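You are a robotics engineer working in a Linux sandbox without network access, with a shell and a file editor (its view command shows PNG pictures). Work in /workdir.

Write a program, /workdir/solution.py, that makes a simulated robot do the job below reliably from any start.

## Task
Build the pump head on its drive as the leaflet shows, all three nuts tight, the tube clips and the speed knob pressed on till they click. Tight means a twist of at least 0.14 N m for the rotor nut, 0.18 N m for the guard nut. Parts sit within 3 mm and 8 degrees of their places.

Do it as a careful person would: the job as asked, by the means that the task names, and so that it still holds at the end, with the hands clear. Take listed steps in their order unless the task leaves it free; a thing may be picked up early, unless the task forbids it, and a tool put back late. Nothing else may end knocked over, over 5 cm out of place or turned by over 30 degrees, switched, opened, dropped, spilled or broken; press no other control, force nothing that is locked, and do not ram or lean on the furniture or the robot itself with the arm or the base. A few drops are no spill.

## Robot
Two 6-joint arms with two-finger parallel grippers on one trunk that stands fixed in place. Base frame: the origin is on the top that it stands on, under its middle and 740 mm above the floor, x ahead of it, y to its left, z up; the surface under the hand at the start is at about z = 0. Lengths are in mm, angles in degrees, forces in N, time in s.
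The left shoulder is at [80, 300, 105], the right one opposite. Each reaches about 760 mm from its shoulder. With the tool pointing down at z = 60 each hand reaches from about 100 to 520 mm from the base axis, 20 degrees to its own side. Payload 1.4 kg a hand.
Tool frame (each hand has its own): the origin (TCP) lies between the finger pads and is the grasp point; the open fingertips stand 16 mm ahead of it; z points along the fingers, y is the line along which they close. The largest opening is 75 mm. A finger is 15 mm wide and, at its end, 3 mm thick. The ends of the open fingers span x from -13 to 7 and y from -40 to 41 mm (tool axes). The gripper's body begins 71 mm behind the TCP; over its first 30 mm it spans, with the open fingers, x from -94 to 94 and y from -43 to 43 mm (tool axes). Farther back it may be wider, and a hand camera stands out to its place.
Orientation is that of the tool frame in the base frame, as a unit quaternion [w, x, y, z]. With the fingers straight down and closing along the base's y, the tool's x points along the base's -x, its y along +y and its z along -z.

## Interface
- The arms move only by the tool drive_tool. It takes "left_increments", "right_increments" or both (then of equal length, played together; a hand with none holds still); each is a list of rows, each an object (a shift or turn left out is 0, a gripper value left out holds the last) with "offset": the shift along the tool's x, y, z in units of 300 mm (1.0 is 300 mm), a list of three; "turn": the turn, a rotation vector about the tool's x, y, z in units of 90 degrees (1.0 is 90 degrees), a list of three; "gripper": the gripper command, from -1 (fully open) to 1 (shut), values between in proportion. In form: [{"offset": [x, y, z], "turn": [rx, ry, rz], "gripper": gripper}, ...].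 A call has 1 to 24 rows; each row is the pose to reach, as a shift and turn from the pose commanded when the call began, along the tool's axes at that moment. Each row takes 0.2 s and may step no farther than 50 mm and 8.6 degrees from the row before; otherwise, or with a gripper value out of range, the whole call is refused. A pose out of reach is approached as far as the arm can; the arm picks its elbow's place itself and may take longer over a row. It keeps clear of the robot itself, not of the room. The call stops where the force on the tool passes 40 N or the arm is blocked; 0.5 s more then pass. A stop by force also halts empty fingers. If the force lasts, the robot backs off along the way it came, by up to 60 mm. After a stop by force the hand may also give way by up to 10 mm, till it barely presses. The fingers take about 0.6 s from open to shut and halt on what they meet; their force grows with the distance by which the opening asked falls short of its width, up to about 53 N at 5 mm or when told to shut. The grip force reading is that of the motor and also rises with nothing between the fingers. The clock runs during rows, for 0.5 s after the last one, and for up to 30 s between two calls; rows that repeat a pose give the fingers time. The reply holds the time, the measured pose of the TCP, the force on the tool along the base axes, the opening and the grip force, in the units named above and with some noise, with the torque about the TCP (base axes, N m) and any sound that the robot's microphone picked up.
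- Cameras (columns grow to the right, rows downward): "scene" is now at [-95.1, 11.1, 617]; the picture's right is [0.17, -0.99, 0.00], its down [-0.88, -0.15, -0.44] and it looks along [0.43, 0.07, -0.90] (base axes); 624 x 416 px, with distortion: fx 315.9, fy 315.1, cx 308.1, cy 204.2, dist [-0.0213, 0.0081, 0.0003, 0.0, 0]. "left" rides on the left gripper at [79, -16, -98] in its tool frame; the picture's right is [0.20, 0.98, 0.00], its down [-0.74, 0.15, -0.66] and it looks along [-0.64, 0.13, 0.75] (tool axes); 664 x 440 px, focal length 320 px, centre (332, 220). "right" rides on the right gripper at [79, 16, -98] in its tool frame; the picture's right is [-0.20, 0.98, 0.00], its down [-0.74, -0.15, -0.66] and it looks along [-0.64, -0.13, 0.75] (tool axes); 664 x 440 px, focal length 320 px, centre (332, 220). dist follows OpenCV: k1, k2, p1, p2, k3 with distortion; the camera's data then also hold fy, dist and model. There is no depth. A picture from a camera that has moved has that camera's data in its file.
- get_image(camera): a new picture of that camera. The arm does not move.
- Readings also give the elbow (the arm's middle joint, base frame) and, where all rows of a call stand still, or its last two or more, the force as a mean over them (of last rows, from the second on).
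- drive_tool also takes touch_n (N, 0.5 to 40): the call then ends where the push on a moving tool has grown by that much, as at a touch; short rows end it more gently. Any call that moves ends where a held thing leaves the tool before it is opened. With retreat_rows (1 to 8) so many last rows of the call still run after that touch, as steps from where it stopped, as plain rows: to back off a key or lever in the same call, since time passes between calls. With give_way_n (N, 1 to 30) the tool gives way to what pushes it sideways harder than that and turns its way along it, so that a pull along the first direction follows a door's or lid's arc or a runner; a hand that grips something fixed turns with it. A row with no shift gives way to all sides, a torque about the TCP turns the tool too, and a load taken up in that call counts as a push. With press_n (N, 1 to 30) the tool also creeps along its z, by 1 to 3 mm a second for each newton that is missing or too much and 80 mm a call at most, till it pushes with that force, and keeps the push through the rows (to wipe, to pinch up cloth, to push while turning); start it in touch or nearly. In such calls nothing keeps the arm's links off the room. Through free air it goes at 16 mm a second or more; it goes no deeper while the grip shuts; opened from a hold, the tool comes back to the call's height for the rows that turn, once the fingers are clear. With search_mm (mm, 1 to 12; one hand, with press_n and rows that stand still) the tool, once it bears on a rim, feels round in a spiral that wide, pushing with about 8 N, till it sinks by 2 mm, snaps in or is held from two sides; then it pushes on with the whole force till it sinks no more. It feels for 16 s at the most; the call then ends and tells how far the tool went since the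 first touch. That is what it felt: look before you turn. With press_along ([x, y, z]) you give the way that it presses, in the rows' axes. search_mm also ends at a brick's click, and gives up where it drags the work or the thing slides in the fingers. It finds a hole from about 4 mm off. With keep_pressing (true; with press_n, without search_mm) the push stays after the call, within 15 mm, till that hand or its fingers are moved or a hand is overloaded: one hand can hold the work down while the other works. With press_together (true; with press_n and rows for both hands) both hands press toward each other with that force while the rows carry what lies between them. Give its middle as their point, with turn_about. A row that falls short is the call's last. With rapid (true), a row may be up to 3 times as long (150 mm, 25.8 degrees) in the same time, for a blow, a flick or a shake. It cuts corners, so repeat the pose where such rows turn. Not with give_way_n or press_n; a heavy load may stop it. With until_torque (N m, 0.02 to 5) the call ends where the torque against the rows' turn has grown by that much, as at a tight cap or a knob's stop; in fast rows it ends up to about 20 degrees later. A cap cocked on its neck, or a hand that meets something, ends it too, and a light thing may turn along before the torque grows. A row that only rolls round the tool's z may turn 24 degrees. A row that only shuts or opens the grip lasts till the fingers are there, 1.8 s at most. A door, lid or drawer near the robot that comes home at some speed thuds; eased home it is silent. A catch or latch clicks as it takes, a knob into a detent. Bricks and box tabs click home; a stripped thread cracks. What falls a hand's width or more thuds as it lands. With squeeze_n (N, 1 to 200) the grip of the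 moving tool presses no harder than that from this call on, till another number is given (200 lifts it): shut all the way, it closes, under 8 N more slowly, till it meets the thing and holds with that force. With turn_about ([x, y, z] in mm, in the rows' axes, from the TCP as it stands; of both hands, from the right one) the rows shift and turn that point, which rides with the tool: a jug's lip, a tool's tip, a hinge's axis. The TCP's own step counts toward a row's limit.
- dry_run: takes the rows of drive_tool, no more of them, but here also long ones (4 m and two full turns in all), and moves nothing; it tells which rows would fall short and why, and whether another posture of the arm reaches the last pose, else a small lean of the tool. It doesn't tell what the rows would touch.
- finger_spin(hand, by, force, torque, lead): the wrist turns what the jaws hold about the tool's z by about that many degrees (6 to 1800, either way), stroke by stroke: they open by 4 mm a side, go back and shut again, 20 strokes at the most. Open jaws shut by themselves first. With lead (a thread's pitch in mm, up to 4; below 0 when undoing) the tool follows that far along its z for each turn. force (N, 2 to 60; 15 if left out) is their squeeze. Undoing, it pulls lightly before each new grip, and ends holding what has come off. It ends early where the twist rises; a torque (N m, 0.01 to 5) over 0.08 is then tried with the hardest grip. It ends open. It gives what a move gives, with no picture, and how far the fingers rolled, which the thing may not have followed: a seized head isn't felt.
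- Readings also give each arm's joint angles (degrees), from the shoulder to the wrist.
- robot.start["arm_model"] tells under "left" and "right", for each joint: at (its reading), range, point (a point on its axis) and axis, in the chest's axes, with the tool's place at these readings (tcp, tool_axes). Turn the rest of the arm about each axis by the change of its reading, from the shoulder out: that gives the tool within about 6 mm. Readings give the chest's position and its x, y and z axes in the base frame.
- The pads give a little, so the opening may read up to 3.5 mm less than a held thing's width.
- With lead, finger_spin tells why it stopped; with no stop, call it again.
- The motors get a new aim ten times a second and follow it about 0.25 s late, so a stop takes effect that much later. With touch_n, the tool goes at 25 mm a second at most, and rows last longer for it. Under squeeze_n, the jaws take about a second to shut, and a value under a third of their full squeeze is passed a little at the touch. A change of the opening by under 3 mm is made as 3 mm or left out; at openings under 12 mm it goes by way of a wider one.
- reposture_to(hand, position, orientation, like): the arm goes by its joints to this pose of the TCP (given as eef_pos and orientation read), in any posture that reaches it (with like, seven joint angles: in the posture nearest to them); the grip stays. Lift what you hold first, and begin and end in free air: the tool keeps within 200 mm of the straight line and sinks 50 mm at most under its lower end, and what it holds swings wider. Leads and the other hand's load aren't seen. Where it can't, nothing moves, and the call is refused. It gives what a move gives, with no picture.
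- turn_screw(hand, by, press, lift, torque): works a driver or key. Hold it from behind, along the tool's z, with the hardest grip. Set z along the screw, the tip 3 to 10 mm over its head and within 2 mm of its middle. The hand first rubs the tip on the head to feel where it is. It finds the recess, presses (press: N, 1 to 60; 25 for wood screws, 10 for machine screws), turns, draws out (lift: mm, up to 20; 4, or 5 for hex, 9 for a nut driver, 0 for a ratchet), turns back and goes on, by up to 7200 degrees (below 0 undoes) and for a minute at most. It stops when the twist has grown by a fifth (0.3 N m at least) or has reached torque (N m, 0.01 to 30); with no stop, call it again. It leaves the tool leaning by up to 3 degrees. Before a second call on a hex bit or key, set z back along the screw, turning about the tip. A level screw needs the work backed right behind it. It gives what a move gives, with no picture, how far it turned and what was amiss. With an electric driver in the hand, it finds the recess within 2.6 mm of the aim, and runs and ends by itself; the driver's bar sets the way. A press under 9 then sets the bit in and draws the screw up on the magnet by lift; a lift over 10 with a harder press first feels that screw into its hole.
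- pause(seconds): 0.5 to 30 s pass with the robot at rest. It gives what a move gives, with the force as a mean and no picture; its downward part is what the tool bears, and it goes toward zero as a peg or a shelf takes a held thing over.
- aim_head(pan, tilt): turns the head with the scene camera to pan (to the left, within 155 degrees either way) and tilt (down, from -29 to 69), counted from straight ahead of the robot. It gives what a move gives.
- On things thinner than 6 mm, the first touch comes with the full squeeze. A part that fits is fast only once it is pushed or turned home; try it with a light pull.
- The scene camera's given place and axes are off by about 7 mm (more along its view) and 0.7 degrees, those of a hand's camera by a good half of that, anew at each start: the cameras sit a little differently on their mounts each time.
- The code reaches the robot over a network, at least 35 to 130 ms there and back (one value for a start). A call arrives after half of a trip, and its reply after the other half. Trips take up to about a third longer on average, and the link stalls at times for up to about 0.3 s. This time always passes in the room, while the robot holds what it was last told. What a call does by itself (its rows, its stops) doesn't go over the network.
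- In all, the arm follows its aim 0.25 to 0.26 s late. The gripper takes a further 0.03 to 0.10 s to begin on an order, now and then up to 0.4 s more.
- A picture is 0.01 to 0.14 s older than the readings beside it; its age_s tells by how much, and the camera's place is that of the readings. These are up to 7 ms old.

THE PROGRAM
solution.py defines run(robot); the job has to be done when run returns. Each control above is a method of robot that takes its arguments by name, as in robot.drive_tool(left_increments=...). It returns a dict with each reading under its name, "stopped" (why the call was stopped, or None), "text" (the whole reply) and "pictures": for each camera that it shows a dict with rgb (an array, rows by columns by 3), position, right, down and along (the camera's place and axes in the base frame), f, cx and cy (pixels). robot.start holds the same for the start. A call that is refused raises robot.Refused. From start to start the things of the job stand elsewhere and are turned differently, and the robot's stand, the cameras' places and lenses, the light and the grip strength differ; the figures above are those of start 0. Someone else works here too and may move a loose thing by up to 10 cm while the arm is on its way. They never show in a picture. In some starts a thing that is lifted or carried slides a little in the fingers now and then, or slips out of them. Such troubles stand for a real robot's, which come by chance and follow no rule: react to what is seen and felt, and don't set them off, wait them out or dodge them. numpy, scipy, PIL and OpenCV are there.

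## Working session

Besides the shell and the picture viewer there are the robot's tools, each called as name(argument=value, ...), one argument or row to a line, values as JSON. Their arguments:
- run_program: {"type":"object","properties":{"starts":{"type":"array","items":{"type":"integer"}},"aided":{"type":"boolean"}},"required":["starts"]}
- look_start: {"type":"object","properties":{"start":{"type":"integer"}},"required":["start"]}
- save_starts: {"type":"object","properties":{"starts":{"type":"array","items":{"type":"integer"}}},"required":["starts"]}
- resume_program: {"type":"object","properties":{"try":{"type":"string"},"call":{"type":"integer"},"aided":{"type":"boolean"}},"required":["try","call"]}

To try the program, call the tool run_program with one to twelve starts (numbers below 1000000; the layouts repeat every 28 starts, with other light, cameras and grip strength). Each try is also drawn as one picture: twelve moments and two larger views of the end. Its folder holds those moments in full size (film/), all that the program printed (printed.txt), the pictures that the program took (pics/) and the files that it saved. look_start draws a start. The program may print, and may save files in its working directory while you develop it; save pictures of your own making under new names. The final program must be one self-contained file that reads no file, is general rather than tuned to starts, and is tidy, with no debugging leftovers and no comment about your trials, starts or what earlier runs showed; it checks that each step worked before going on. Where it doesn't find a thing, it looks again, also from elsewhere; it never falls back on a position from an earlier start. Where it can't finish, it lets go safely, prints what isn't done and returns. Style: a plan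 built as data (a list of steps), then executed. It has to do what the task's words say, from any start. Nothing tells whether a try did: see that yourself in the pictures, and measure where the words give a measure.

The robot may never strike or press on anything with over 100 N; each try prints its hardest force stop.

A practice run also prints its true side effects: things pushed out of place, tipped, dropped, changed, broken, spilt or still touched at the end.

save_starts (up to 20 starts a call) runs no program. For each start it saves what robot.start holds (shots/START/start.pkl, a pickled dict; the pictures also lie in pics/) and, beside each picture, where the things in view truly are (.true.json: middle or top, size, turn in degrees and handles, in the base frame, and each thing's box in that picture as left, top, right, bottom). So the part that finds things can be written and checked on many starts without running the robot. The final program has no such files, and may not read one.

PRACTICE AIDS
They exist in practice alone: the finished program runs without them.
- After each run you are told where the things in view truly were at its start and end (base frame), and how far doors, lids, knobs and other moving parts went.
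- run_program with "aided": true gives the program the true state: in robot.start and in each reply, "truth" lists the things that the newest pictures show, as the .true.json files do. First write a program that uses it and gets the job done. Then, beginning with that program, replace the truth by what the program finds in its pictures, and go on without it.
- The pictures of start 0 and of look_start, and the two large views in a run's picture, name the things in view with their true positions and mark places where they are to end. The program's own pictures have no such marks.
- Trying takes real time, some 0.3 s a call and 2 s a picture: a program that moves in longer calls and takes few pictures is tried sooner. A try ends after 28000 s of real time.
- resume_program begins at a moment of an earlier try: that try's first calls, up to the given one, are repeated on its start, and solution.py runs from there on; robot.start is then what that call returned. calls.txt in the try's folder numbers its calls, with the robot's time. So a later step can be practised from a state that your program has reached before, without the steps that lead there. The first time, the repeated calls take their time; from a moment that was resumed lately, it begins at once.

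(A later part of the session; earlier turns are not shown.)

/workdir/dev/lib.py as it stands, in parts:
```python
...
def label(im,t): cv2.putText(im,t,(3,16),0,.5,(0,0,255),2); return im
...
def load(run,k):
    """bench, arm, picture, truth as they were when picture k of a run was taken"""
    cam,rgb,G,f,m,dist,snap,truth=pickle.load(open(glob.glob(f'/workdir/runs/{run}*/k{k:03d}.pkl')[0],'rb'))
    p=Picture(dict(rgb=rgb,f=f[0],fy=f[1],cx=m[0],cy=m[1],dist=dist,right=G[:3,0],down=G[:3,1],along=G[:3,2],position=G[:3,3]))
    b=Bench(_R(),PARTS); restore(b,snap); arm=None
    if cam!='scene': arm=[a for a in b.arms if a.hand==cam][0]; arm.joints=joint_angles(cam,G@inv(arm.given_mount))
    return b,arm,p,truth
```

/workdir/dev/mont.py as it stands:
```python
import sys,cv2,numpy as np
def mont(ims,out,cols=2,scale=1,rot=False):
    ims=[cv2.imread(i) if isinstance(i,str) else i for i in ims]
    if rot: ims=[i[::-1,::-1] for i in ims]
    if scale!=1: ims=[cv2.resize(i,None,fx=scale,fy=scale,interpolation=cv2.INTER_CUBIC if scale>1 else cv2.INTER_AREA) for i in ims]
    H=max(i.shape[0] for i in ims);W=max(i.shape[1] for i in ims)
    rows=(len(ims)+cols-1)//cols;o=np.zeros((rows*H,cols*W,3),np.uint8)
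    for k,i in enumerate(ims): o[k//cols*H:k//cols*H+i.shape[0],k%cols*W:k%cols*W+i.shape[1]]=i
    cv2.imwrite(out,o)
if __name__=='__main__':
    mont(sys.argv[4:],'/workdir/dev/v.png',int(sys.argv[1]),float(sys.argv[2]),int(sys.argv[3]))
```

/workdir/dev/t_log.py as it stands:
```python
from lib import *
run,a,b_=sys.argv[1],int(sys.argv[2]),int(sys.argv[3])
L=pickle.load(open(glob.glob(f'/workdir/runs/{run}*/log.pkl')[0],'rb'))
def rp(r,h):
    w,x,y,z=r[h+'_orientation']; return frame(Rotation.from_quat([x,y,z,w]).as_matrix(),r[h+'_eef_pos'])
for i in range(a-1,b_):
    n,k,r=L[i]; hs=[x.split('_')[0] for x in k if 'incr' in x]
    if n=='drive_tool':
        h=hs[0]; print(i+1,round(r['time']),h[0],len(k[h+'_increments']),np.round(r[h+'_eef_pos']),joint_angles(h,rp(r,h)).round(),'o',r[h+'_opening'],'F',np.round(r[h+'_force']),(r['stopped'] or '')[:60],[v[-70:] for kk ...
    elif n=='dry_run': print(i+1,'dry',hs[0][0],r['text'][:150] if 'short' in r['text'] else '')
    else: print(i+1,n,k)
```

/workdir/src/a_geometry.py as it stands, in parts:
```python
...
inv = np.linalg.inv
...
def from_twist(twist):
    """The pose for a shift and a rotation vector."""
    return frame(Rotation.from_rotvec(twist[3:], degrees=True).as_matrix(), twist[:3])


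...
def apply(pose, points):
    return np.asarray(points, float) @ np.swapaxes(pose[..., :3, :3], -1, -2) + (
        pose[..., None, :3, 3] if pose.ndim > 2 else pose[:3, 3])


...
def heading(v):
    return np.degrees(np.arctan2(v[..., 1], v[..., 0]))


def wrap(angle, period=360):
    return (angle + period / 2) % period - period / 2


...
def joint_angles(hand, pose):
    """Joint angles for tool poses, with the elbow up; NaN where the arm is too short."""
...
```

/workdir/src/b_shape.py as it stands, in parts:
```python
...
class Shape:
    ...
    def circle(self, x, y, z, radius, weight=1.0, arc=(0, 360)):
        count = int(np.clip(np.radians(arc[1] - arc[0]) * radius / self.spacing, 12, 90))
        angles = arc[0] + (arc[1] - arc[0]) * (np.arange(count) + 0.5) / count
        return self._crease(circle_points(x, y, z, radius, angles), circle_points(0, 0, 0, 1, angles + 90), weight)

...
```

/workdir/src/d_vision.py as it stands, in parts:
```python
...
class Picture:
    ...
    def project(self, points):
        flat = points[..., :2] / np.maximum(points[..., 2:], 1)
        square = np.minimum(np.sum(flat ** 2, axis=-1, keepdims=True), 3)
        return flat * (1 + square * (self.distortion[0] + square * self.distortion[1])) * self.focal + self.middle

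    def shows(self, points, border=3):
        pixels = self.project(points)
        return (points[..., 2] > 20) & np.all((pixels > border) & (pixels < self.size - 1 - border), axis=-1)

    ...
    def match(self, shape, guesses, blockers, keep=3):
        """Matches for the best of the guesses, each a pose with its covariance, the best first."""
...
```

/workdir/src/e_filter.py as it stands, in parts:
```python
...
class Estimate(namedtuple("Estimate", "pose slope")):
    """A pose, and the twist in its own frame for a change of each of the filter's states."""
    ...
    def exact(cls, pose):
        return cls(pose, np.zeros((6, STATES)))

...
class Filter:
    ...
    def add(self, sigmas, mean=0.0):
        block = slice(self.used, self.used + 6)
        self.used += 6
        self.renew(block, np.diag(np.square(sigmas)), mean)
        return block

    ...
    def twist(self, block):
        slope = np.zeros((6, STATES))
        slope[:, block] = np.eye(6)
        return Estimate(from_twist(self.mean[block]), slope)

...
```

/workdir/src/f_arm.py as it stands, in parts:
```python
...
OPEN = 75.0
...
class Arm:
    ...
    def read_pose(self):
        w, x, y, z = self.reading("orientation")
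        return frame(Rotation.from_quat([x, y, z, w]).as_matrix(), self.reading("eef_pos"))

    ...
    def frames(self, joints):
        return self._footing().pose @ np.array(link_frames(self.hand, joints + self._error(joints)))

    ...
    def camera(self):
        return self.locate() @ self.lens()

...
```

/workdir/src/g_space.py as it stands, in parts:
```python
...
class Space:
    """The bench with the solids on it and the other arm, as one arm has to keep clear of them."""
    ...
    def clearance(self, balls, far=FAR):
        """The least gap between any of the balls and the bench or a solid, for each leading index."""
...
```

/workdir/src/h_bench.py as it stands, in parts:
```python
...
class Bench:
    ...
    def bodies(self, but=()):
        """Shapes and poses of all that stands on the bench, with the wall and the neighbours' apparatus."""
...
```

```bash
cd /workdir; python - <<'E'
import pickle
L=pickle.load(open('runs/022_start353/log.pkl','rb')); prev=None
for i,(n,k,r) in enumerate(L):
    for t in r.get('truth') or []:
        if t['name']=='rotor guard':
            s=(t['centre'],t['yaw'],t['tilt'],t['foot_top_z'],t['size'])
            if s!=prev and t['centre'][2]<110: print(i,s)
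            prev=s
E
grep -n "REPLY" runs/022_start357/notes.txt | grep -i "force\|blocked" | cut -c1-260; grep -h -B3 "SETBACK the arm fell" runs/022_*/notes.txt | cut -c1-260
```

```text
0 ([210.0, 52.0, 14.0], -92.0, 0, [10.0, 18.0], [156.0, 56.0, 8.0])
249 ([210.0, 51.0, 14.0], -92.0, 0, [10.0, 18.0], [156.0, 56.0, 8.0])
262 ([211.0, 51.0, 14.0], -92.0, 0, [10.0, 18.0], [156.0, 56.0, 8.0])
669 ([210.0, 51.0, 14.0], -92.0, 0, [10.0, 18.0], [156.0, 56.0, 8.0])
670 ([208.0, 54.0, 51.0], -93.0, 1, [46.0, 57.0], [156.0, 56.0, 8.0])
672 ([208.0, 53.0, 52.0], -93.0, 1, [47.0, 58.0], [156.0, 56.0, 8.0])
692 ([402.0, 138.0, 97.0], -81.0, 1, [93.0, 102.0], [156.0, 56.0, 8.0])
693 ([402.0, 138.0, 96.0], -81.0, 0, [92.0, 100.0], [156.0, 56.0, 8.0])
871 ([402.0, 137.0, 101.0], -81.0, 0, [97.0, 105.0], [156.0, 56.0, 8.0])
907 ([402.0, 137.0, 101.0], -81.0, 0, [96.0, 105.0], [156.0, 56.0, 8.0])
912 ([402.0, 137.0, 100.0], -81.0, 0, [96.0, 105.0], [156.0, 56.0, 8.0])
1007 ([402.0, 137.0, 100.0], -81.0, 0, [95.0, 105.0], [156.0, 56.0, 8.0])
1012 ([402.0, 137.0, 100.0], -81.0, 1, [95.0, 105.0], [156.0, 56.0, 8.0])
1022 ([402.0, 137.0, 99.0], -81.0, 1, [94.0, 105.0], [156.0, 56.0, 8.0])
1032 ([402.0, 137.0, 99.0], -81.0, 1, [93.0, 105.0], [156.0, 56.0, 8.0])
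1042 ([402.0, 137.0, 99.0], -81.0, 2, [92.0, 105.0], [156.0, 56.0, 8.0])
1047 ([402.0, 137.0, 98.0], -81.0, 2, [92.0, 105.0], [156.0, 56.0, 8.0])
336:[455 t721 p100] REPLY drive_tool {'stopped': 'stopped in row 20 (right hand): the force on the tool passed its limit at 40 N (the readings are from after the stop); the commanded pose is now the measured one', 'stopped in row 20 (right hand)': 'the force o
[457 t718 p103] closed in [-1.16 -0.05  0.34  0.4   0.16  0.02] [-0.6, -0.1, 0.4]
[460 t721 p104]    see r blue clip True 0.81 0.69 [-1.8 -0.6  0.2  0.5 -0.  -0.7]
[464 t730 p104] REPLY drive_tool {'right hand out of reach, approached as far as the arm can': "row 2 (row 2: the arm would meet the robot's body; short by 17.0 mm and 1.0 degrees)"}
[464 t730 p104] SETBACK the arm fell short of a pose 
--
[607 t934 p133]    moved [-0.  -0.   0.  -0.   0.   0.1]
[607 t934 p133] miss [0.89 1.13 0.1  0.06 0.11 0.  ]
[610 t940 p133] REPLY drive_tool {'right hand out of reach, approached as far as the arm can': 'row 4 (row 4: the arm would meet the other arm; short by 3.0 mm and 0.0 degrees)'}
[610 t940 p133] SETBACK the arm fell short of a pose 
--
[1106 t1686 p220]    twice knob [0.59 0.72 0.72 0.72 0.72]
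[1106 t1686 p220]    moved [-0.7 -0.  -1.  -0.2  3.3 -0. ]
[1108 t1690 p220] REPLY drive_tool {'right hand out of reach, approached as far as the arm can': 'row 2 (row 2: the arm would meet the other arm; short by 6.0 mm and 2.0 degrees)'}
[1108 t1690 p220] SETBACK the arm fell short of a pose 
```

```bash
cd /workdir; python - <<'E'
import pickle
L=pickle.load(open('runs/022_start353/log.pkl','rb')); prev=None
for i,(n,k,r) in enumerate(L):
    if i<690: continue
    T=r.get('truth') or []
    s=[(t['name'][6:9],[int(c) for c in t['centre']],t['tilt'],[int(z) for z in t['foot_top_z']]) for t in T if t['name'] in('rotor guard','guard nut','tube track') and t['centre'][2]>60]
    if s and s!=prev and (i<740 or 820<i<915 or i>1000): print(i,s)
    if s: prev=s
E
awk -F'[][ ]' '$2>=835 && $2<=880' runs/022_start353/notes.txt | cut -c1-200
```

```text
690 [('rac', [410, 140, 74], 0, [55, 92]), ('gua', [402, 139, 122], 1, [117, 127])]
691 [('rac', [410, 140, 74], 0, [55, 92]), ('gua', [402, 138, 111], 1, [106, 115])]
692 [('rac', [410, 140, 74], 0, [55, 92]), ('gua', [402, 138, 97], 1, [93, 102])]
693 [('rac', [410, 140, 74], 0, [55, 92]), ('gua', [402, 138, 96], 0, [92, 100])]
719 [('rac', [410, 140, 74], 0, [55, 92]), ('gua', [402, 138, 96], 0, [92, 100]), ('nut', [395, 201, 134], 1, [126, 143])]
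722 [('rac', [410, 140, 74], 0, [55, 92]), ('gua', [402, 138, 96], 0, [92, 100]), ('nut', [394, 203, 128], 1, [120, 136])]
723 [('rac', [410, 140, 74], 0, [55, 92]), ('gua', [402, 138, 96], 0, [92, 100]), ('nut', [393, 202, 129], 1, [121, 137])]
724 [('rac', [410, 140, 74], 0, [55, 92]), ('gua', [402, 138, 96], 0, [92, 100]), ('nut', [392, 202, 129], 1, [121, 138])]
726 [('rac', [410, 140, 74], 0, [55, 92]), ('gua', [402, 138, 96], 0, [92, 100]), ('nut', [391, 202, 125], 1, [117, 134])]
727 [('rac', [410, 140, 74], 0, [55, 92]), ('gua', [402, 138, 96], 0, [92, 100]), ('nut', [392, 202, 125], 1, [117, 134])]
731 [('rac', [410, 140, 74], 0, [55, 92]), ('gua', [402, 138, 96], 0, [92, 100]), ('nut', [393, 202, 126], 1, [118, 135])]
732 [('rac', [410, 140, 74], 0, [55, 92]), ('gua', [402, 138, 96], 0, [92, 100]), ('nut', [392, 201, 125], 1, [117, 133])]
735 [('rac', [410, 140, 74], 0, [55, 92]), ('gua', [402, 138, 96], 0, [92, 100]), ('nut', [392, 202, 124], 1, [116, 133])]
736 [('rac', [410, 140, 74], 0, [55, 92]), ('gua', [402, 138, 96], 0, [92, 100]), ('nut', [392, 201, 125], 1, [117, 134])]
739 [('rac', [410, 140, 74], 0, [55, 92]), ('gua', [402, 138, 96], 0, [92, 100]), ('nut', [393, 202, 125], 1, [117, 134])]
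830 [('rac', [411, 140, 74], 0, [55, 92]), ('gua', [402, 138, 96], 0, [92, 100]), ('nut', [391, 202, 108], 0, [100, 116])]
831 [('rac', [410, 140, 74], 0, [55, 92]), ('gua', [402, 138, 96], 0, [92, 100]), ('nut', [391, 202, 108], 0, [100, 116])]
853 [('rac', [410, 140, 74], 0, [55, 92]), ('gua', [402, 138, 96], 0, [92, 100]), ('nut', [413, 71, 133], 2, [125, 141]), ('nut', [391, 202, 108], 0, [100, 116])]
855 [('rac', [410, 140, 74], 0, [55, 92]), ('gua', [402, 138, 96], 0, [92, 100]), ('nut', [413, 71, 133], 2, [125, 142]), ('nut', [391, 202, 108], 0, [100, 116])]
856 [('rac', [410, 140, 74], 0, [55, 92]), ('gua', [402, 138, 96], 0, [92, 100]), ('nut', [410, 76, 124], 2, [116, 133]), ('nut', [391, 202, 108], 0, [100, 116])]
857 [('rac', [410, 140, 74], 0, [55, 92]), ('gua', [402, 138, 96], 0, [92, 100]), ('nut', [411, 76, 129], 1, [121, 138]), ('nut', [391, 202, 108], 0, [100, 116])]
860 [('rac', [410, 140, 74], 0, [55, 92]), ('gua', [402, 138, 96], 0, [92, 100]), ('nut', [412, 76, 125], 1, [117, 133]), ('nut', [391, 202, 108], 0, [100, 116])]
861 [('rac', [410, 140, 74], 0, [55, 92]), ('gua', [402, 138, 96], 0, [92, 100]), ('nut', [413, 75, 123], 1, [115, 131]), ('nut', [391, 202, 108], 0, [100, 116])]
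862 [('rac', [410, 140, 74], 0, [55, 92]), ('gua', [402, 138, 96], 0, [92, 100]), ('nut', [413, 75, 126], 0, [118, 134]), ('nut', [391, 202, 108], 0, [100, 116])]
863 [('rac', [410, 140, 74], 0, [55, 92]), ('gua', [402, 138, 96], 0, [92, 100]), ('nut', [412, 75, 125], 0, [117, 133]), ('nut', [391, 202, 108], 0, [100, 116])]
869 [('rac', [411, 140, 74], 0, [55, 92]), ('gua', [402, 138, 96], 0, [92, 100]), ('nut', [413, 75, 120], 1, [112, 128]), ('nut', [391, 202, 108], 0, [100, 116])]
870 [('rac', [411, 140, 74], 0, [55, 92]), ('gua', [402, 138, 96], 0, [92, 100]), ('nut', [413, 76, 119], 1, [111, 128]), ('nut', [391, 202, 108], 0, [100, 116])]
871 [('rac', [410, 139, 74], 0, [55, 92]), ('gua', [402, 137, 101], 0, [97, 105]), ('nut', [412, 75, 114], 0, [106, 122]), ('nut', [391, 202, 108], 0, [100, 116])]
897 [('rac', [410, 139, 74], 0, [55, 92]), ('gua', [402, 137, 101], 0, [97, 105]), ('nut', [412, 75, 113], 0, [105, 121]), ('nut', [391, 202, 108], 0, [100, 116])]
907 [('rac', [410, 139, 74], 0, [55, 92]), ('gua', [402, 137, 101], 0, [96, 105]), ('nut', [412, 75, 112], 0, [104, 120]), ('nut', [391, 202, 108], 0, [100, 116])]
912 [('rac', [410, 139, 74], 0, [55, 92]), ('gua', [402, 137, 100], 0, [96, 105]), ('nut', [412, 75, 112], 0, [104, 120]), ('nut', [391, 202, 108], 0, [100, 116])]
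1007 [('rac', [410, 139, 74], 0, [55, 92]), ('gua', [402, 137, 100], 0, [95, 105]), ('nut', [412, 75, 112], 0, [104, 120]), ('nut', [391, 202, 108], 0, [100, 116])]
1012 [('rac', [410, 139, 74], 0, [55, 92]), ('gua', [402, 137, 100], 1, [95, 105]), ('nut', [412, 75, 111], 0, [103, 119]), ('nut', [391, 202, 108], 0, [100, 116])]
1022 [('rac', [410, 139, 74], 0, [55, 92]), ('gua', [402, 137, 99], 1, [94, 105]), ('nut', [412, 75, 110], 0, [102, 118]), ('nut', [391, 202, 108], 0, [100, 116])]
1032 [('rac', [410, 139, 74], 0, [55, 92]), ('gua', [402, 137, 99], 1, [93, 105]), ('nut', [412, 75, 110], 0, [102, 118]), ('nut', [391, 202, 108], 0, [100, 116])]
1037 [('rac', [410, 139, 74], 0, [55, 92]), ('gua', [402, 137, 99], 1, [93, 105]), ('nut', [412, 75, 109], 0, [101, 117]), ('nut', [391, 202, 108], 0, [100, 116])]
1042 [('rac', [410, 139, 74], 0, [55, 92]), ('gua', [402, 137, 99], 2, [92, 105]), ('nut', [412, 75, 109], 0, [101, 117]), ('nut', [391, 202, 108], 0, [100, 116])]
1047 [('rac', [410, 139, 74], 0, [55, 92]), ('gua', [402, 137, 98], 2, [92, 105]), ('nut', [412, 75, 109], 0, [101, 117]), ('nut', [391, 202, 108], 0, [100, 116])]
1052 [('rac', [410, 139, 74], 0, [55, 92]), ('gua', [402, 137, 98], 2, [92, 105]), ('nut', [412, 75, 108], 0, [100, 116]), ('nut', [391, 202, 108], 0, [100, 116])]
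[836 t1321 p185] CHECKPOINT 2 836 cpu 215
[841 t1329 p186]    see r board True 0.88 0.68 [-1.   0.7 -1.1  0.2 -0.  -0. ]
[841 t1329 p186]    see r rack True 0.94 0.44 [ 0.4  0.6 -0.2  0.  -0.1 -0.1]
[841 t1329 p186]    identify guard nut 2 True [('knob', 0.67, 0.62, 1.0, 1), ('guard nut 2', 0.8, 0.74, 1.0, 1)] True [ 403.5 -260.1    7.9] tilt 1.0
[841 t1329 p186] cost 34.0
[841 t1329 p186] leg right (26.6, (0, 0, 10), 30, 1.5) 0 7 0 [411.62  77.38  99.99]
[848 t1340 p187]    see r guard nut 2 True 0.81 0.73 [-0.9  0.7 -0.4  0.9 -0.4  0. ]
[849 t1342 p187] closed in [-0.67 -0.88  0.51  0.31 -0.06 -0.02] [0.1, 0.1, -0.4]
[852 t1345 p188]    see r guard nut 2 True 0.71 0.72 [-0.2 -0.2  0.5  0.2 -0.7  0. ]
[860 t1357 p190]    see r drive True 0.91 0.19 [ 0.9  0.8 -0.   0.1 -0.1 -0.1]
[860 t1357 p190]    see l drive True 0.67 0.21 [-0.4  0.6 -0.2  0.1  0.1 -0. ]
[860 t1357 p190]    twice guard nut 2 [0.67 0.65 0.66 0.65 0.66]
[860 t1357 p190]    moved [-0.4  0.   0.2  0.1  0.6 -0. ]
[866 t1365 p192]    see r drive True 0.88 0.19 [ 0.6  0.7 -0.4  0.  -0.1 -0.1]
[866 t1365 p192]    see l drive True 0.67 0.22 [-0.1  0.1  0.   0.   0.  -0.1]
[866 t1365 p192]    twice guard nut 2 [0.65 0.61 0.62 0.61 0.62]
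[866 t1365 p192]    moved [ 0.  -0.   0.   0.1  0.4 -0. ]
[866 t1365 p192] miss [-0.87 -0.5  -0.32  0.04  0.42  0.09]
[869 t1368 p194]    see r drive True 0.9 0.19 [-0.   0.1  0.   0.  -0.  -0. ]
[869 t1368 p194]    see l drive True 0.68 0.21 [-0.1  0.1  0.   0.   0.  -0. ]
[869 t1368 p194]    twice guard nut 2 [0.65 0.6  0.62 0.6  0.62]
[869 t1368 p194]    moved [ 0.  -0.   0.   0.   0.2 -0. ]
[869 t1368 p194] miss [-0.26 -0.2  -0.17  0.07  0.17  0.14]
[870 t1371 p194] down 0 [ 0.57 -0.28 -1.35  0.06 -0.63 -0.29] [-0.3, 0.5, 1.0]
[871 t1374 p194] down 2 [ 0.16 -0.22 -2.2   0.28 -0.72 -0.34] [0.2, 0.8, 1.9]
[872 t1377 p194] REPLY drive_tool {'heard': 'thud'}
[872 t1377 p194] down 4 [-0.71 -0.01 -7.42  0.17 -0.24 -0.7 ] [-0.3, -0.5, -1.4]
[875 t1382 p194] sink 3 [-0.79  0.16  5.58  0.17 -0.24 -0.7 ] [-0.8, 0.0, 1.3]
[878 t1384 p195]    see r guard nut 2 True 0.81 1.0 [ 0.3 -1.1 -0.2 -0.1  0.  -0.1]
[878 t1384 p195] misfit guard nut 2 [0.07 5.86 0.  ]
[878 t1384 p195] sweep left 20 40.0 -100.0 10.0
```

```bash
cd /workdir; grep -h -A1 "'heard': '[^s]" runs/0[12][0289]_*/notes.txt | grep -v "^--" | cut -c1-130 | sed 's/stopped in row.*hand)//' | head -40; echo; for w in 0 2 4; do echo down $w: $(cat runs/02[02]_*/notes.txt | grep -c "\] down $w "); done; grep -n "REPLY" -B6 -A6 runs/022_start357/notes.txt | sed -n '/t7[0-3][0-9] /p' | cut -c1-170
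```

```text
[127 t215 p32] REPLY drive_tool {'heard': 'thud'}
[128 t215 p33]    see h drive True 0.68 1.0 [-0.8 -0.4  1.2  0.  -0.1  0. ]
[764 t1170 p171] REPLY drive_tool {'stopped': ': the held thing left the tool; the commanded pose is
[764 t1170 p171] SETBACK the red clip has slipped out of the fingers 
[460 t718 p105] REPLY drive_tool {'stopped': ': the held thing left the tool; the commanded pose is no
[460 t718 p105] SETBACK the track has slipped out of the fingers 
[146 t207 p34] REPLY drive_tool {'stopped': ': the held thing left the tool; the commanded pose is n
[146 t207 p34] SETBACK the roller 2 has slipped out of the fingers 
[187 t281 p47] REPLY drive_tool {'stopped': ': the held thing left the tool; the commanded pose is n
[187 t281 p47] SETBACK the roller 3 has slipped out of the fingers 
[872 t1377 p194] REPLY drive_tool {'heard': 'thud'}
[872 t1377 p194] down 4 [-0.71 -0.01 -7.42  0.17 -0.24 -0.7 ] [-0.3, -0.5, -1.4]
[122 t170 p31] REPLY drive_tool {'stopped': ': the held thing left the tool; the commanded pose is no
[122 t170 p31] SETBACK the roller 2 has slipped out of the fingers 

down 0: 368
down 2: 88
down 4: 50
330-[447 t709 p99] sink 6.8 [-0.58 -0.75  9.53 -0.76 -0.1  -0.34] [-0.8, -0.5, -1.0]
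331-[448 t710 p99] sink -3 [ 0.08 -1.47  1.2  -0.87 -0.17 -0.21] [0.8, -0.8, -1.3]
332-[451 t713 p100]    see l drive True 0.8 0.55 [-0.3  0.5  0.5  0.1  0.  -0.1]
333-[451 t713 p100]    see l track True 0.8 0.58 [-0.6 -0.2 -0.6  0.3  0.   0.1]
334-[451 t713 p100] misfit track [ 0.34 -0.62  0.24]
335-[451 t713 p100] CHECKPOINT 6 451 cpu 86
336:[455 t721 p100] REPLY drive_tool {'stopped': 'stopped in row 20 (right hand): the force on the tool passed its limit at 40 N (the readings are from after the stop); t
337-[458 t723 p101]    see r leaflet True 0.75 0.34 [-2.8 -2.  -2.2 -0.2  0.2  1. ]
338-[458 t723 p101]    see r board True 0.75 0.18 [ 0.   0.4 -0.1  0.   0.   0.1]
339-[458 t723 p101]    identify blue clip True [('blue clip', 0.7, 0.65, 1.0, 0)] True [ 607.7 -174.9    7.7] tilt 91.0
340-[458 t723 p101] cost 129.0
341-[458 t723 p101] leg right (20, (0, 0, 20), -50, 8) 0 7 -10 [242.9  -33.     7.65]
```

```bash
cd /workdir/dev; python t_log.py 022_start357 451 457 | cut -c1-260; cat > t_hit.py <<'E'
from lib import *
import lib; lib.note=lambda *a:None
run,call,k=sys.argv[1],int(sys.argv[2]),int(sys.argv[3])
L=pickle.load(open(glob.glob(f'/workdir/runs/{run}*/log.pkl')[0],'rb')); n,a,r=L[call-1]
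b,arm,p,T=load(run,k); h=[x for x in a if 'incr' in x][0].split('_')[0]; arm=[x for x in b.arms if x.hand==h][0]
b.link.readings=r; j=joint_angles(h,arm.read_pose()); print(j,arm.frames(j)[6].round(2),r[h+'_force'],r[h+'_wrist_torque'],r[h+'_elbow'])
print('leaflet',b.leaflet.pose.round(2),'rack',b.rack.pose[:3,3])
for name,balls in zip(('hand','upper','fore','wrist'),arm.balls(j,OPEN)):
    for (shape,pose) in b.bodies():
        s=Space(arm,[(shape,pose)],None); s.bodies=s.bodies[:1]; c=s.clearance(balls[:,None]+(0,0,0,0)); 
        if c.min()<30: i=c.argmin(); print(name,[t.name for t in b.things if t.shape is shape],c.min().round(),balls[i].round())
E
python t_hit.py 022_start357 455 100
```

```text
451 get_image {'camera': 'left'}
452 dry l 
453 716 l 10 [170. 435. 197.] [ 51. -46.  32. -26.  -1.  -2.] o 19.1 F [ 1. -0.  0.]  
454 dry r 
455 721 r 20 [ 612. -230.  183.] [ -1.  30. -21. -58.  37.  42.] o 74.6 F [ 2. -0.  1.] stopped in row 20 (right hand): the force on the tool passed 
456 dry r 
457 723 r 6 [ 539. -238.   91.] [  4.  30. -14. -44.  18.  31.] o 74.6 F [-3.  0. -0.]  
[ -0.55  30.13 -21.42 -57.53  36.63  41.82] [[  -0.15   -0.81    0.57  613.76]
 [  -0.59    0.54    0.6  -225.98]
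 [  -0.79   -0.25   -0.56  171.81]
 [   0.      0.      0.      1.  ]] [2.3, -0.4, 1.1] [0.02, 0.01, -0.02] [212.0, -301.1, 333.0]
leaflet [[  1.     0.01   0.   502.42]
 [ -0.01   1.     0.    84.78]
 [ -0.    -0.     1.     0.02]
 [  0.     0.     0.     1.  ]] rack [ 382.21 -364.87    0.  ]
```

```bash
cd /workdir/runs/022_start357; python -c "
import cv2,numpy as np
a=cv2.imread('o003.jpg'); b=cv2.imread('o101.jpg'); h=800
cv2.imwrite('/workdir/dev/v.png',np.vstack([cv2.resize(a,(1200,800)),cv2.resize(b,(1200,800))]))"
```

```text
(no output)
```

View /workdir/dev/v.png

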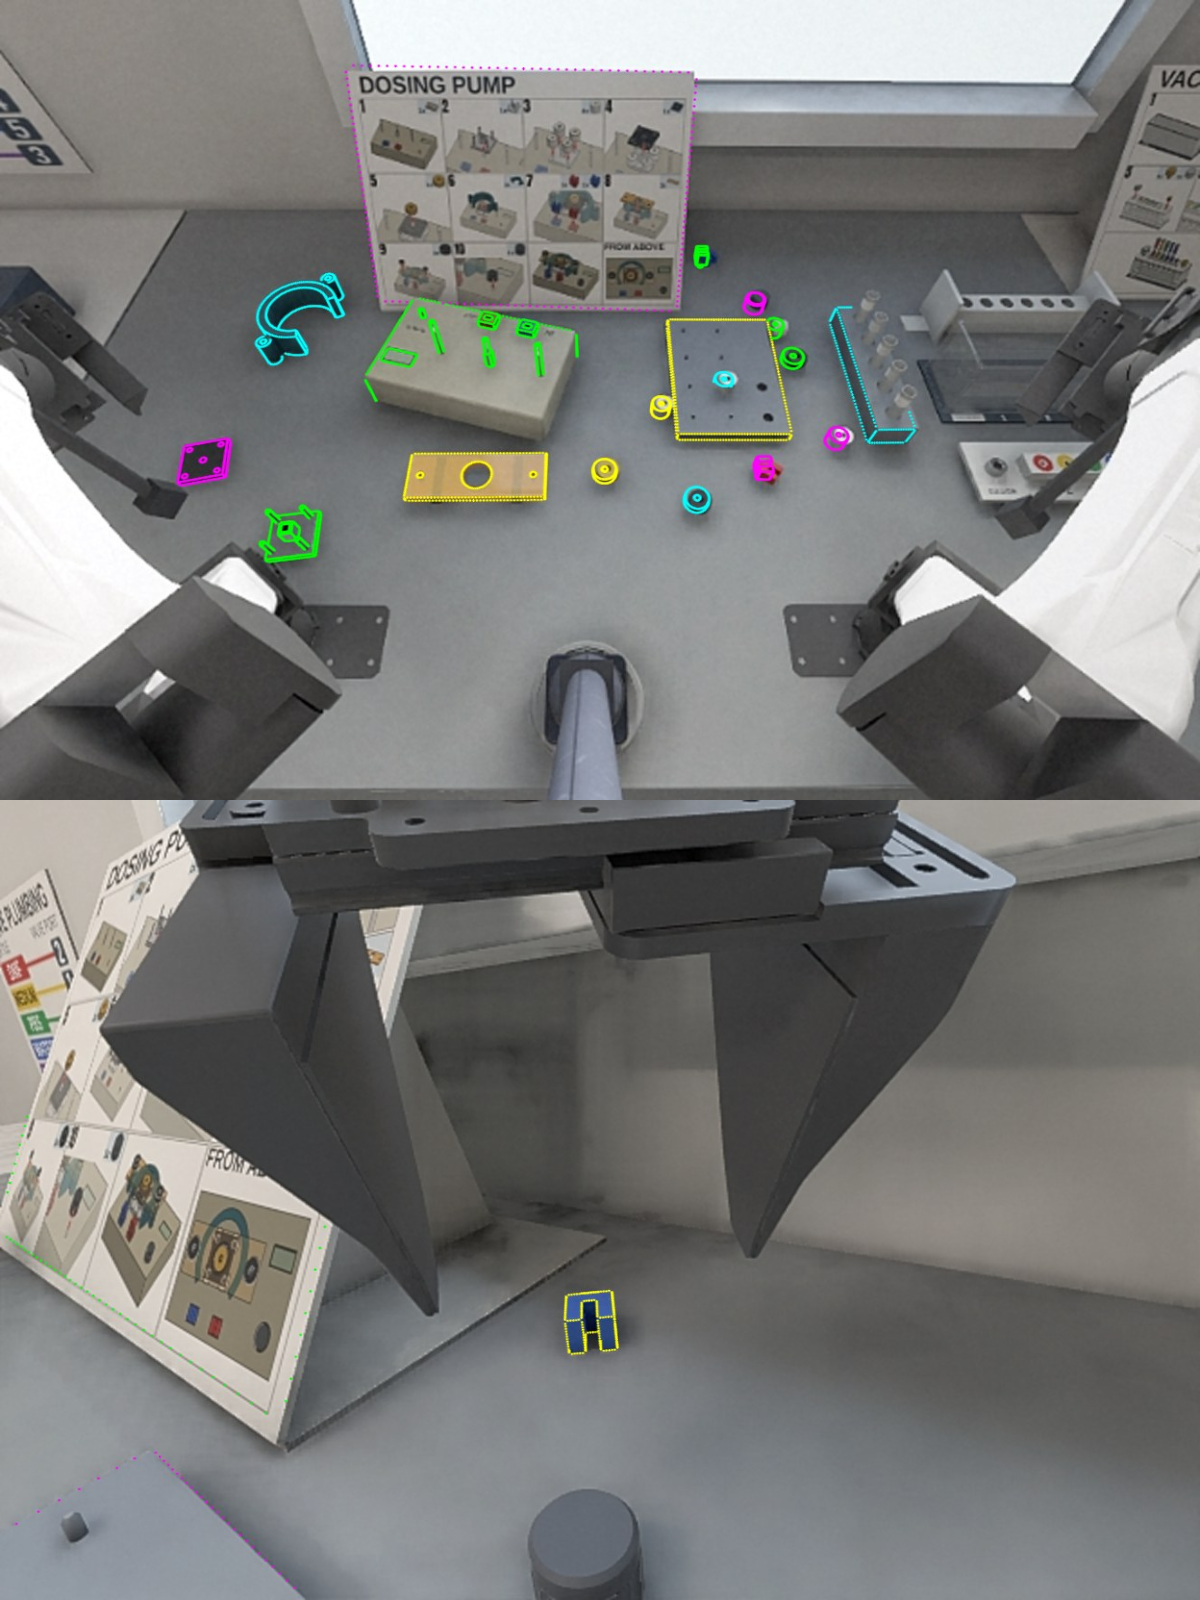

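```bash
cd /workdir/dev; cat > t_sill.py <<'E'
from lib import *
import lib; lib.note=lambda *a:None
run='022_start357'
L=pickle.load(open(glob.glob(f'/workdir/runs/{run}*/log.pkl')[0],'rb')); n,a,r=L[454]
b,arm,p,T=load(run,100); arm=b.arms[1]; C=arm.command; print(len(a['right_increments']))
for row in a['right_increments'][16:]:
    P=C@from_twist(np.r_[np.array(row['offset'])*300,np.array(row['turn'])*90]); j=joint_angles('right',P); balls=arm.balls(j,OPEN)[0]; i=(balls[:,0]+balls[:,3]).argmax()
    print(arm.frames(j)[6][:3,3].round(),balls[i].round())
# sill's upper front edge and lower front edge: head picture + hand picture
def ray(p,E,uv): d=E[:3,:3]@np.r_[(np.array(uv)-p.middle)/p.focal,1]; return E[:3,3],d
b,arm,p,T=load(run,12); E=(Estimate.exact(p.given_pose)@b.filter.twist(b.head_mount)).pose
for name,uv in (('wall foot',(800,212)),('sill top front',(800,117)),('sill low front',(800,143)),('sill back',(800,85))):
    o,d=ray(p,E,np.array(uv)*624/1200); print(name,[(x,round(o[2]+d[2]*(x-o[0])/d[0])) for x in (640,660,680,700,720,740,760)])
b,arm,p,T=load(run,101); E=arm.camera().pose
for name,uv in (('wall foot',(900,1252)),('sill low',(1100,865)),('sill low',(470,965)),('sill up',(470,938)),('sill up',(1100,835))):
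    o,d=ray(p,E,p.size-(np.array(uv)-(0,800))*(664/1200,440/800)); print(name,[(x,round(o[2]+d[2]*(x-o[0])/d[0])) for x in (640,660,680,700,720,740,760)])
E
python t_sill.py
```

```text
20
[ 613. -208.  116.] [ 646. -214.  214.   10.]
[ 605. -208.   83.] [ 647. -214.  177.   10.]
[ 593. -208.   51.] [ 645. -214.  140.   10.]
[ 588. -209.   38.] [ 643. -214.  125.   10.]
wall foot [(640, 60), (660, 45), (680, 29), (700, 13), (720, -2), (740, -18), (760, -33)]
sill top front [(640, 207), (660, 196), (680, 184), (700, 173), (720, 161), (740, 149), (760, 138)]
sill low front [(640, 171), (660, 159), (680, 146), (700, 133), (720, 121), (740, 108), (760, 96)]
sill back [(640, 248), (660, 238), (680, 227), (700, 217), (720, 206), (740, 196), (760, 185)]
wall foot [(640, 43), (660, 34), (680, 25), (700, 16), (720, 7), (740, -2), (760, -11)]
sill low [(640, 151), (660, 153), (680, 155), (700, 157), (720, 159), (740, 160), (760, 162)]
sill low [(640, 151), (660, 153), (680, 155), (700, 157), (720, 159), (740, 161), (760, 163)]
sill up [(640, 162), (660, 165), (680, 169), (700, 172), (720, 175), (740, 178), (760, 181)]
sill up [(640, 157), (660, 160), (680, 162), (700, 165), (720, 168), (740, 170), (760, 173)]
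```

```bash
cd /workdir/dev; cat > t_sill2.py <<'E'
from lib import *
import lib,re; lib.note=lambda *a:None
ims=[]; seen=set()
for f in sorted(glob.glob('/workdir/runs/02[02]*/notes.txt')):
    run=f.split('/')[-2]; n=int(run[-3:])%28
    if n in seen: continue
    seen.add(n)
    ks=[int(m.group(1)) for l in open(f) if (m:=re.match(r"\[\d+ t\d+ p(\d+)\]\s+search",l))]
    b,arm,p,T=load(run,[k for k in ks if k>8][0]); E=(Estimate.exact(p.given_pose)@b.filter.twist(b.head_mount)).pose
    if arm or not b.leaflet.known: print(run,'no leaflet'); continue
    im=cv2.resize(p.rgb[:,:,::-1].astype('u1'),None,fx=1.5,fy=1.5,interpolation=cv2.INTER_CUBIC); L=b.leaflet.pose
    for x,z,c in ((153,198,(0,0,255)),(153,158,(0,255,0)),(225,0,(255,0,0))):
        P=apply(inv(E)@L,np.array([(x,y,z) for y in range(-900,900,30)],float))
        for q in p.project(P)[p.shows(P)]: cv2.circle(im,tuple(((q+.5)*1.5).astype(int)),1,c,-1)
    ims.append(label(cv2.resize(im[:300],(624,200)),f'{n} {L[0,3]:.0f} {L[1,3]:.0f} {heading(L[:3,0]):.0f}'))
ims+=[0*ims[0]]*(-len(ims)%3); cv2.imwrite('v.png',np.vstack([np.hstack(ims[i:i+3]) for i in range(0,len(ims),3)]))
E
python t_sill2.py
```

```text
(no output)
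```

View /workdir/dev/v.png

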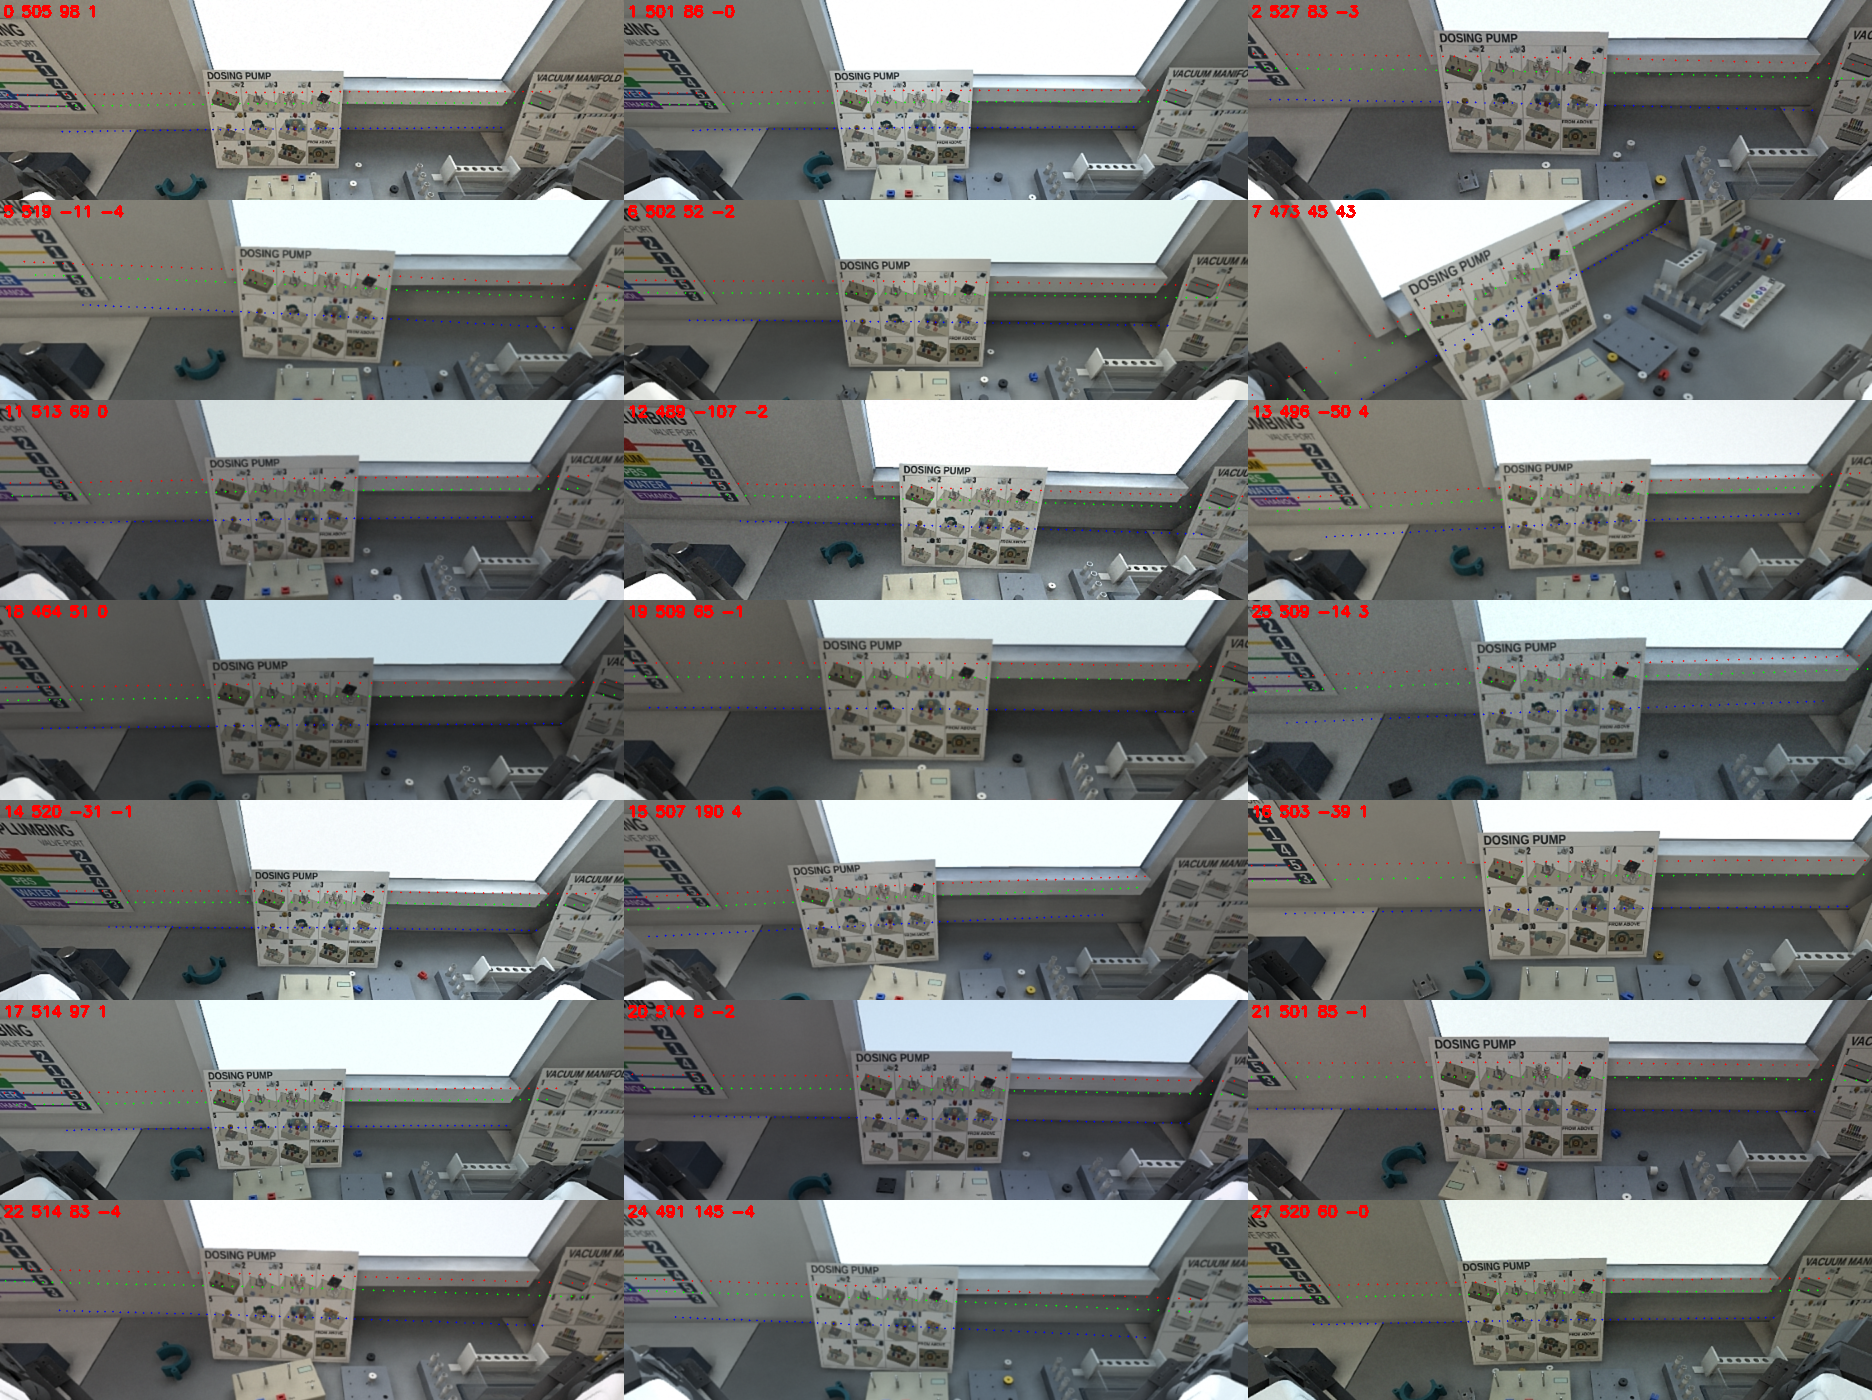

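```bash
cd /workdir/dev; cat > t_rack.py <<'E'
from lib import *
import lib,re; lib.note=lambda *a:None
for f in sorted(glob.glob('/workdir/runs/0[12][0289]*/notes.txt')):
    run=f.split('/')[-2]; out=[]
    ks=[int(m.group(1)) for l in open(f) if (m:=re.match(r"\[\d+ t\d+ p(\d+)\]\s+search",l))]
    try: b,arm,p,T=load(run,[k for k in ks if k>8][0]+1)
    except Exception as e: continue
    r=b.rack; print(int(run[-3:])%28,(r.pose[:2,3].round().astype(int).tolist(),round(wrap(heading(r.pose[:3,0])+90,180),1)) if r.known else None,'' if b.leaflet.known else 'NOLEAF',end=' | ')
E
python t_rack.py | sed 's/np.float64//g'; sed -n 95,190p ../src/a_geometry.py
```

```text
0 ([379, -371], (-0.4))  | 3 ([394, -366], (-0.3))  | 8 ([391, -367], (0.3))  | 21 ([393, -358], (0.2))  | 2 ([385, -368], (-0.7))  | 6 ([372, -372], (-0.7))  | 9 ([382, -370], (0.2))  | 10 ([389, -371], (-0.5))  | 14 ([390, -457], (0.4))  | 20 ([392, -467], (-0.5))  | 23 None  | 26 ([369, -460], (-0.8))  | 21 ([386, -358], (0.1))  | 1 ([383, -368], (-0.6))  | 3 ([386, -364], (-0.8))  | 4 ([380, -367], (-1.0))  | 15 ([390, -360], (-0.2))  | 16 ([371, -479], (-1.0))  | 17 ([381, -362], (-0.5))  | 21 ([387, -369], (-0.7))  | 22 ([389, -361], (-0.8))  | 24 ([373, -363], (-0.5))  | 25 ([378, -479], (-1.6))  | 27 ([371, -385], (-1.0))  | 0 ([379, -358], (0.3))  | 1 ([373, -371], (-0.8))  | 2 ([388, -372], (-0.6))  | 5 ([392, -473], (0.2))  | 6 ([375, -377], (-0.8))  | 7 None  | 11 ([380, -376], (-0.7))  | 12 ([376, -465], (-0.9))  | 13 ([384, -472], (-0.1))  | 18 ([347, -404], (0.8))  | 19 ([374, -372], (-0.3))  | 25 ([375, -469], (0.2))  | 12 ([392, -469], (-0.2))  | 13 ([390, -450], (0.5))  | 14 ([382, -462], (-0.9))  | 15 ([384, -372], (-0.5))  | 16 ([388, -472], (-0.6))  | 17 ([384, -364], (-0.2))  | 19 ([373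, -370], (-0.5))  | 20 ([387, -454], (-0.4))  | 21 ([382, -361], (0.4))  | 22 ([390, -363], (0.2))  | 24 ([383, -375], (-0.8))  | 27 ([384, -367], (-0.9))  | 

def gap(a, b):
    """Distance and angle between two poses."""
    twist = to_twist(inv(a) @ b)
    return norm(twist[..., :3], axis=-1), norm(twist[..., 3:], axis=-1)


def angle_between(a, b):
    return np.degrees(np.arccos(np.clip(np.sum(unit(a) * unit(b), axis=-1), -1, 1)))


def beside_ray(point, eye, through):
    """How far a point lies from the line of sight through another."""
    return norm(np.cross(point - eye, unit(through - eye)))


def heading(v):
    return np.degrees(np.arctan2(v[..., 1], v[..., 0]))


def wrap(angle, period=360):
    return (angle + period / 2) % period - period / 2


# ---------------------------------------------------------------- arm kinematics

SIDE = {"left": 1, "right": -1}
DOWN = rot_y(180)
UPPER_ARM, FOREARM, WRIST_DROP, TOOL_OFFSET = 264.0, (245.0, 60.0), 74.0, (44.0, 0.0, 166.3)
JOINT_AXES = (2, 1, 1, 1, 0, 2)
JOINT_LOW = np.array([-148.0, -88.0, -59.0, -178.0, -88.0, -115.0])
JOINT_HIGH = np.array([148.0, 118.0, 85.0, -2.0, 88.0, 115.0])
LINK_MASSES = ((1, (0, 0, 130), 1.0), (2, (130, 0, 40), 1.0), (3, (20, 0, -40), 0.45), (4, (0, 0, -30), 0.4),
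               (5, (0, 0, -80), 0.75))


def arm_base(hand):
    return np.array([60.0, 300.0 * SIDE[hand], 105.0])


def link_frames(hand, joints):
    """The frames behind the six joints and, last, the tool's."""
    links = (arm_base(hand), (20, 0, 0), (0, 0, UPPER_ARM), (FOREARM[0], 0, FOREARM[1]), (0, 0, -WRIST_DROP),
             (0, 0, 0))
    frames, pose = [], np.eye(4)
    for i, (link, axis) in enumerate(zip(links, JOINT_AXES)):
        pose = pose @ shift(*link) @ spin(axis, joints[..., i])
        frames.append(pose)
    return frames + [pose @ DOWN @ shift(*TOOL_OFFSET)]


def tool_pose(hand, joints):
    return link_frames(hand, joints)[-1]


def joint_angles(hand, pose):
    """Joint angles for tool poses, with the elbow up; NaN where the arm is too short."""
    roll = pose @ inv(DOWN @ shift(*TOOL_OFFSET))
    wrist = roll[..., :3, 3] - arm_base(hand)
    swing = heading(wrist)
    local = rot_z(-swing) @ roll
    pitch = np.arctan2(local[..., 0, 2], local[..., 2, 2])
    lean = np.arcsin(np.clip(-local[..., 1, 2], -1, 1))
    twist = np.arctan2(local[..., 1, 0], local[..., 1, 1])
    out = np.hypot(wrist[..., 0], wrist[..., 1]) - 20 + WRIST_DROP * np.sin(pitch)
    up = wrist[..., 2] + WRIST_DROP * np.cos(pitch)
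    forearm = np.hypot(*FOREARM)
    cosine = (out ** 2 + up ** 2 - UPPER_ARM ** 2 - forearm ** 2) / (2 * UPPER_ARM * forearm)
    bend = np.arccos(np.where(np.abs(cosine) < 0.998, cosine, np.nan))
    shoulder = np.arctan2(out, up) - np.arctan2(forearm * np.sin(bend), UPPER_ARM + forearm * np.cos(bend))
    elbow = bend - np.arctan2(*FOREARM)
    angles = [np.radians(swing), shoulder, elbow, pitch - shoulder - elbow, lean, twist]
    return np.degrees(np.stack(angles, axis=-1))


def gravity_torques(joints):
    """Rough torques of the arm's own weight on its joints, in N m."""
    frames = link_frames("left", joints)
    torques = np.zeros(np.shape(joints))
    for link, centre, mass in LINK_MASSES:
        centre = frames[link][..., :3, :] @ np.r_[centre, 1]
        for i in range(1, link + 1):
            moment = np.cross(centre - frames[i][..., :3, 3], -9.81e-3 * mass * UP)
            torques[..., i] += np.sum(moment * frames[i][..., :3, JOINT_AXES[i]], axis=-1)
    return torques


def joint_room(joints):
    """Degrees left to the nearest joint limit."""
    return np.nan_to_num(np.minimum(joints - JOINT_LOW, JOINT_HIGH - joints).min(axis=-1), nan=-99.0)


def pointing(bearing, tilt):
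    """The tool's orientation with its camera looking along a bearing and its fingers tilted forward from straight down."""
    return rot_z(bearing) @ rot_y(-np.asarray(tilt, float)) @ DOWN
```

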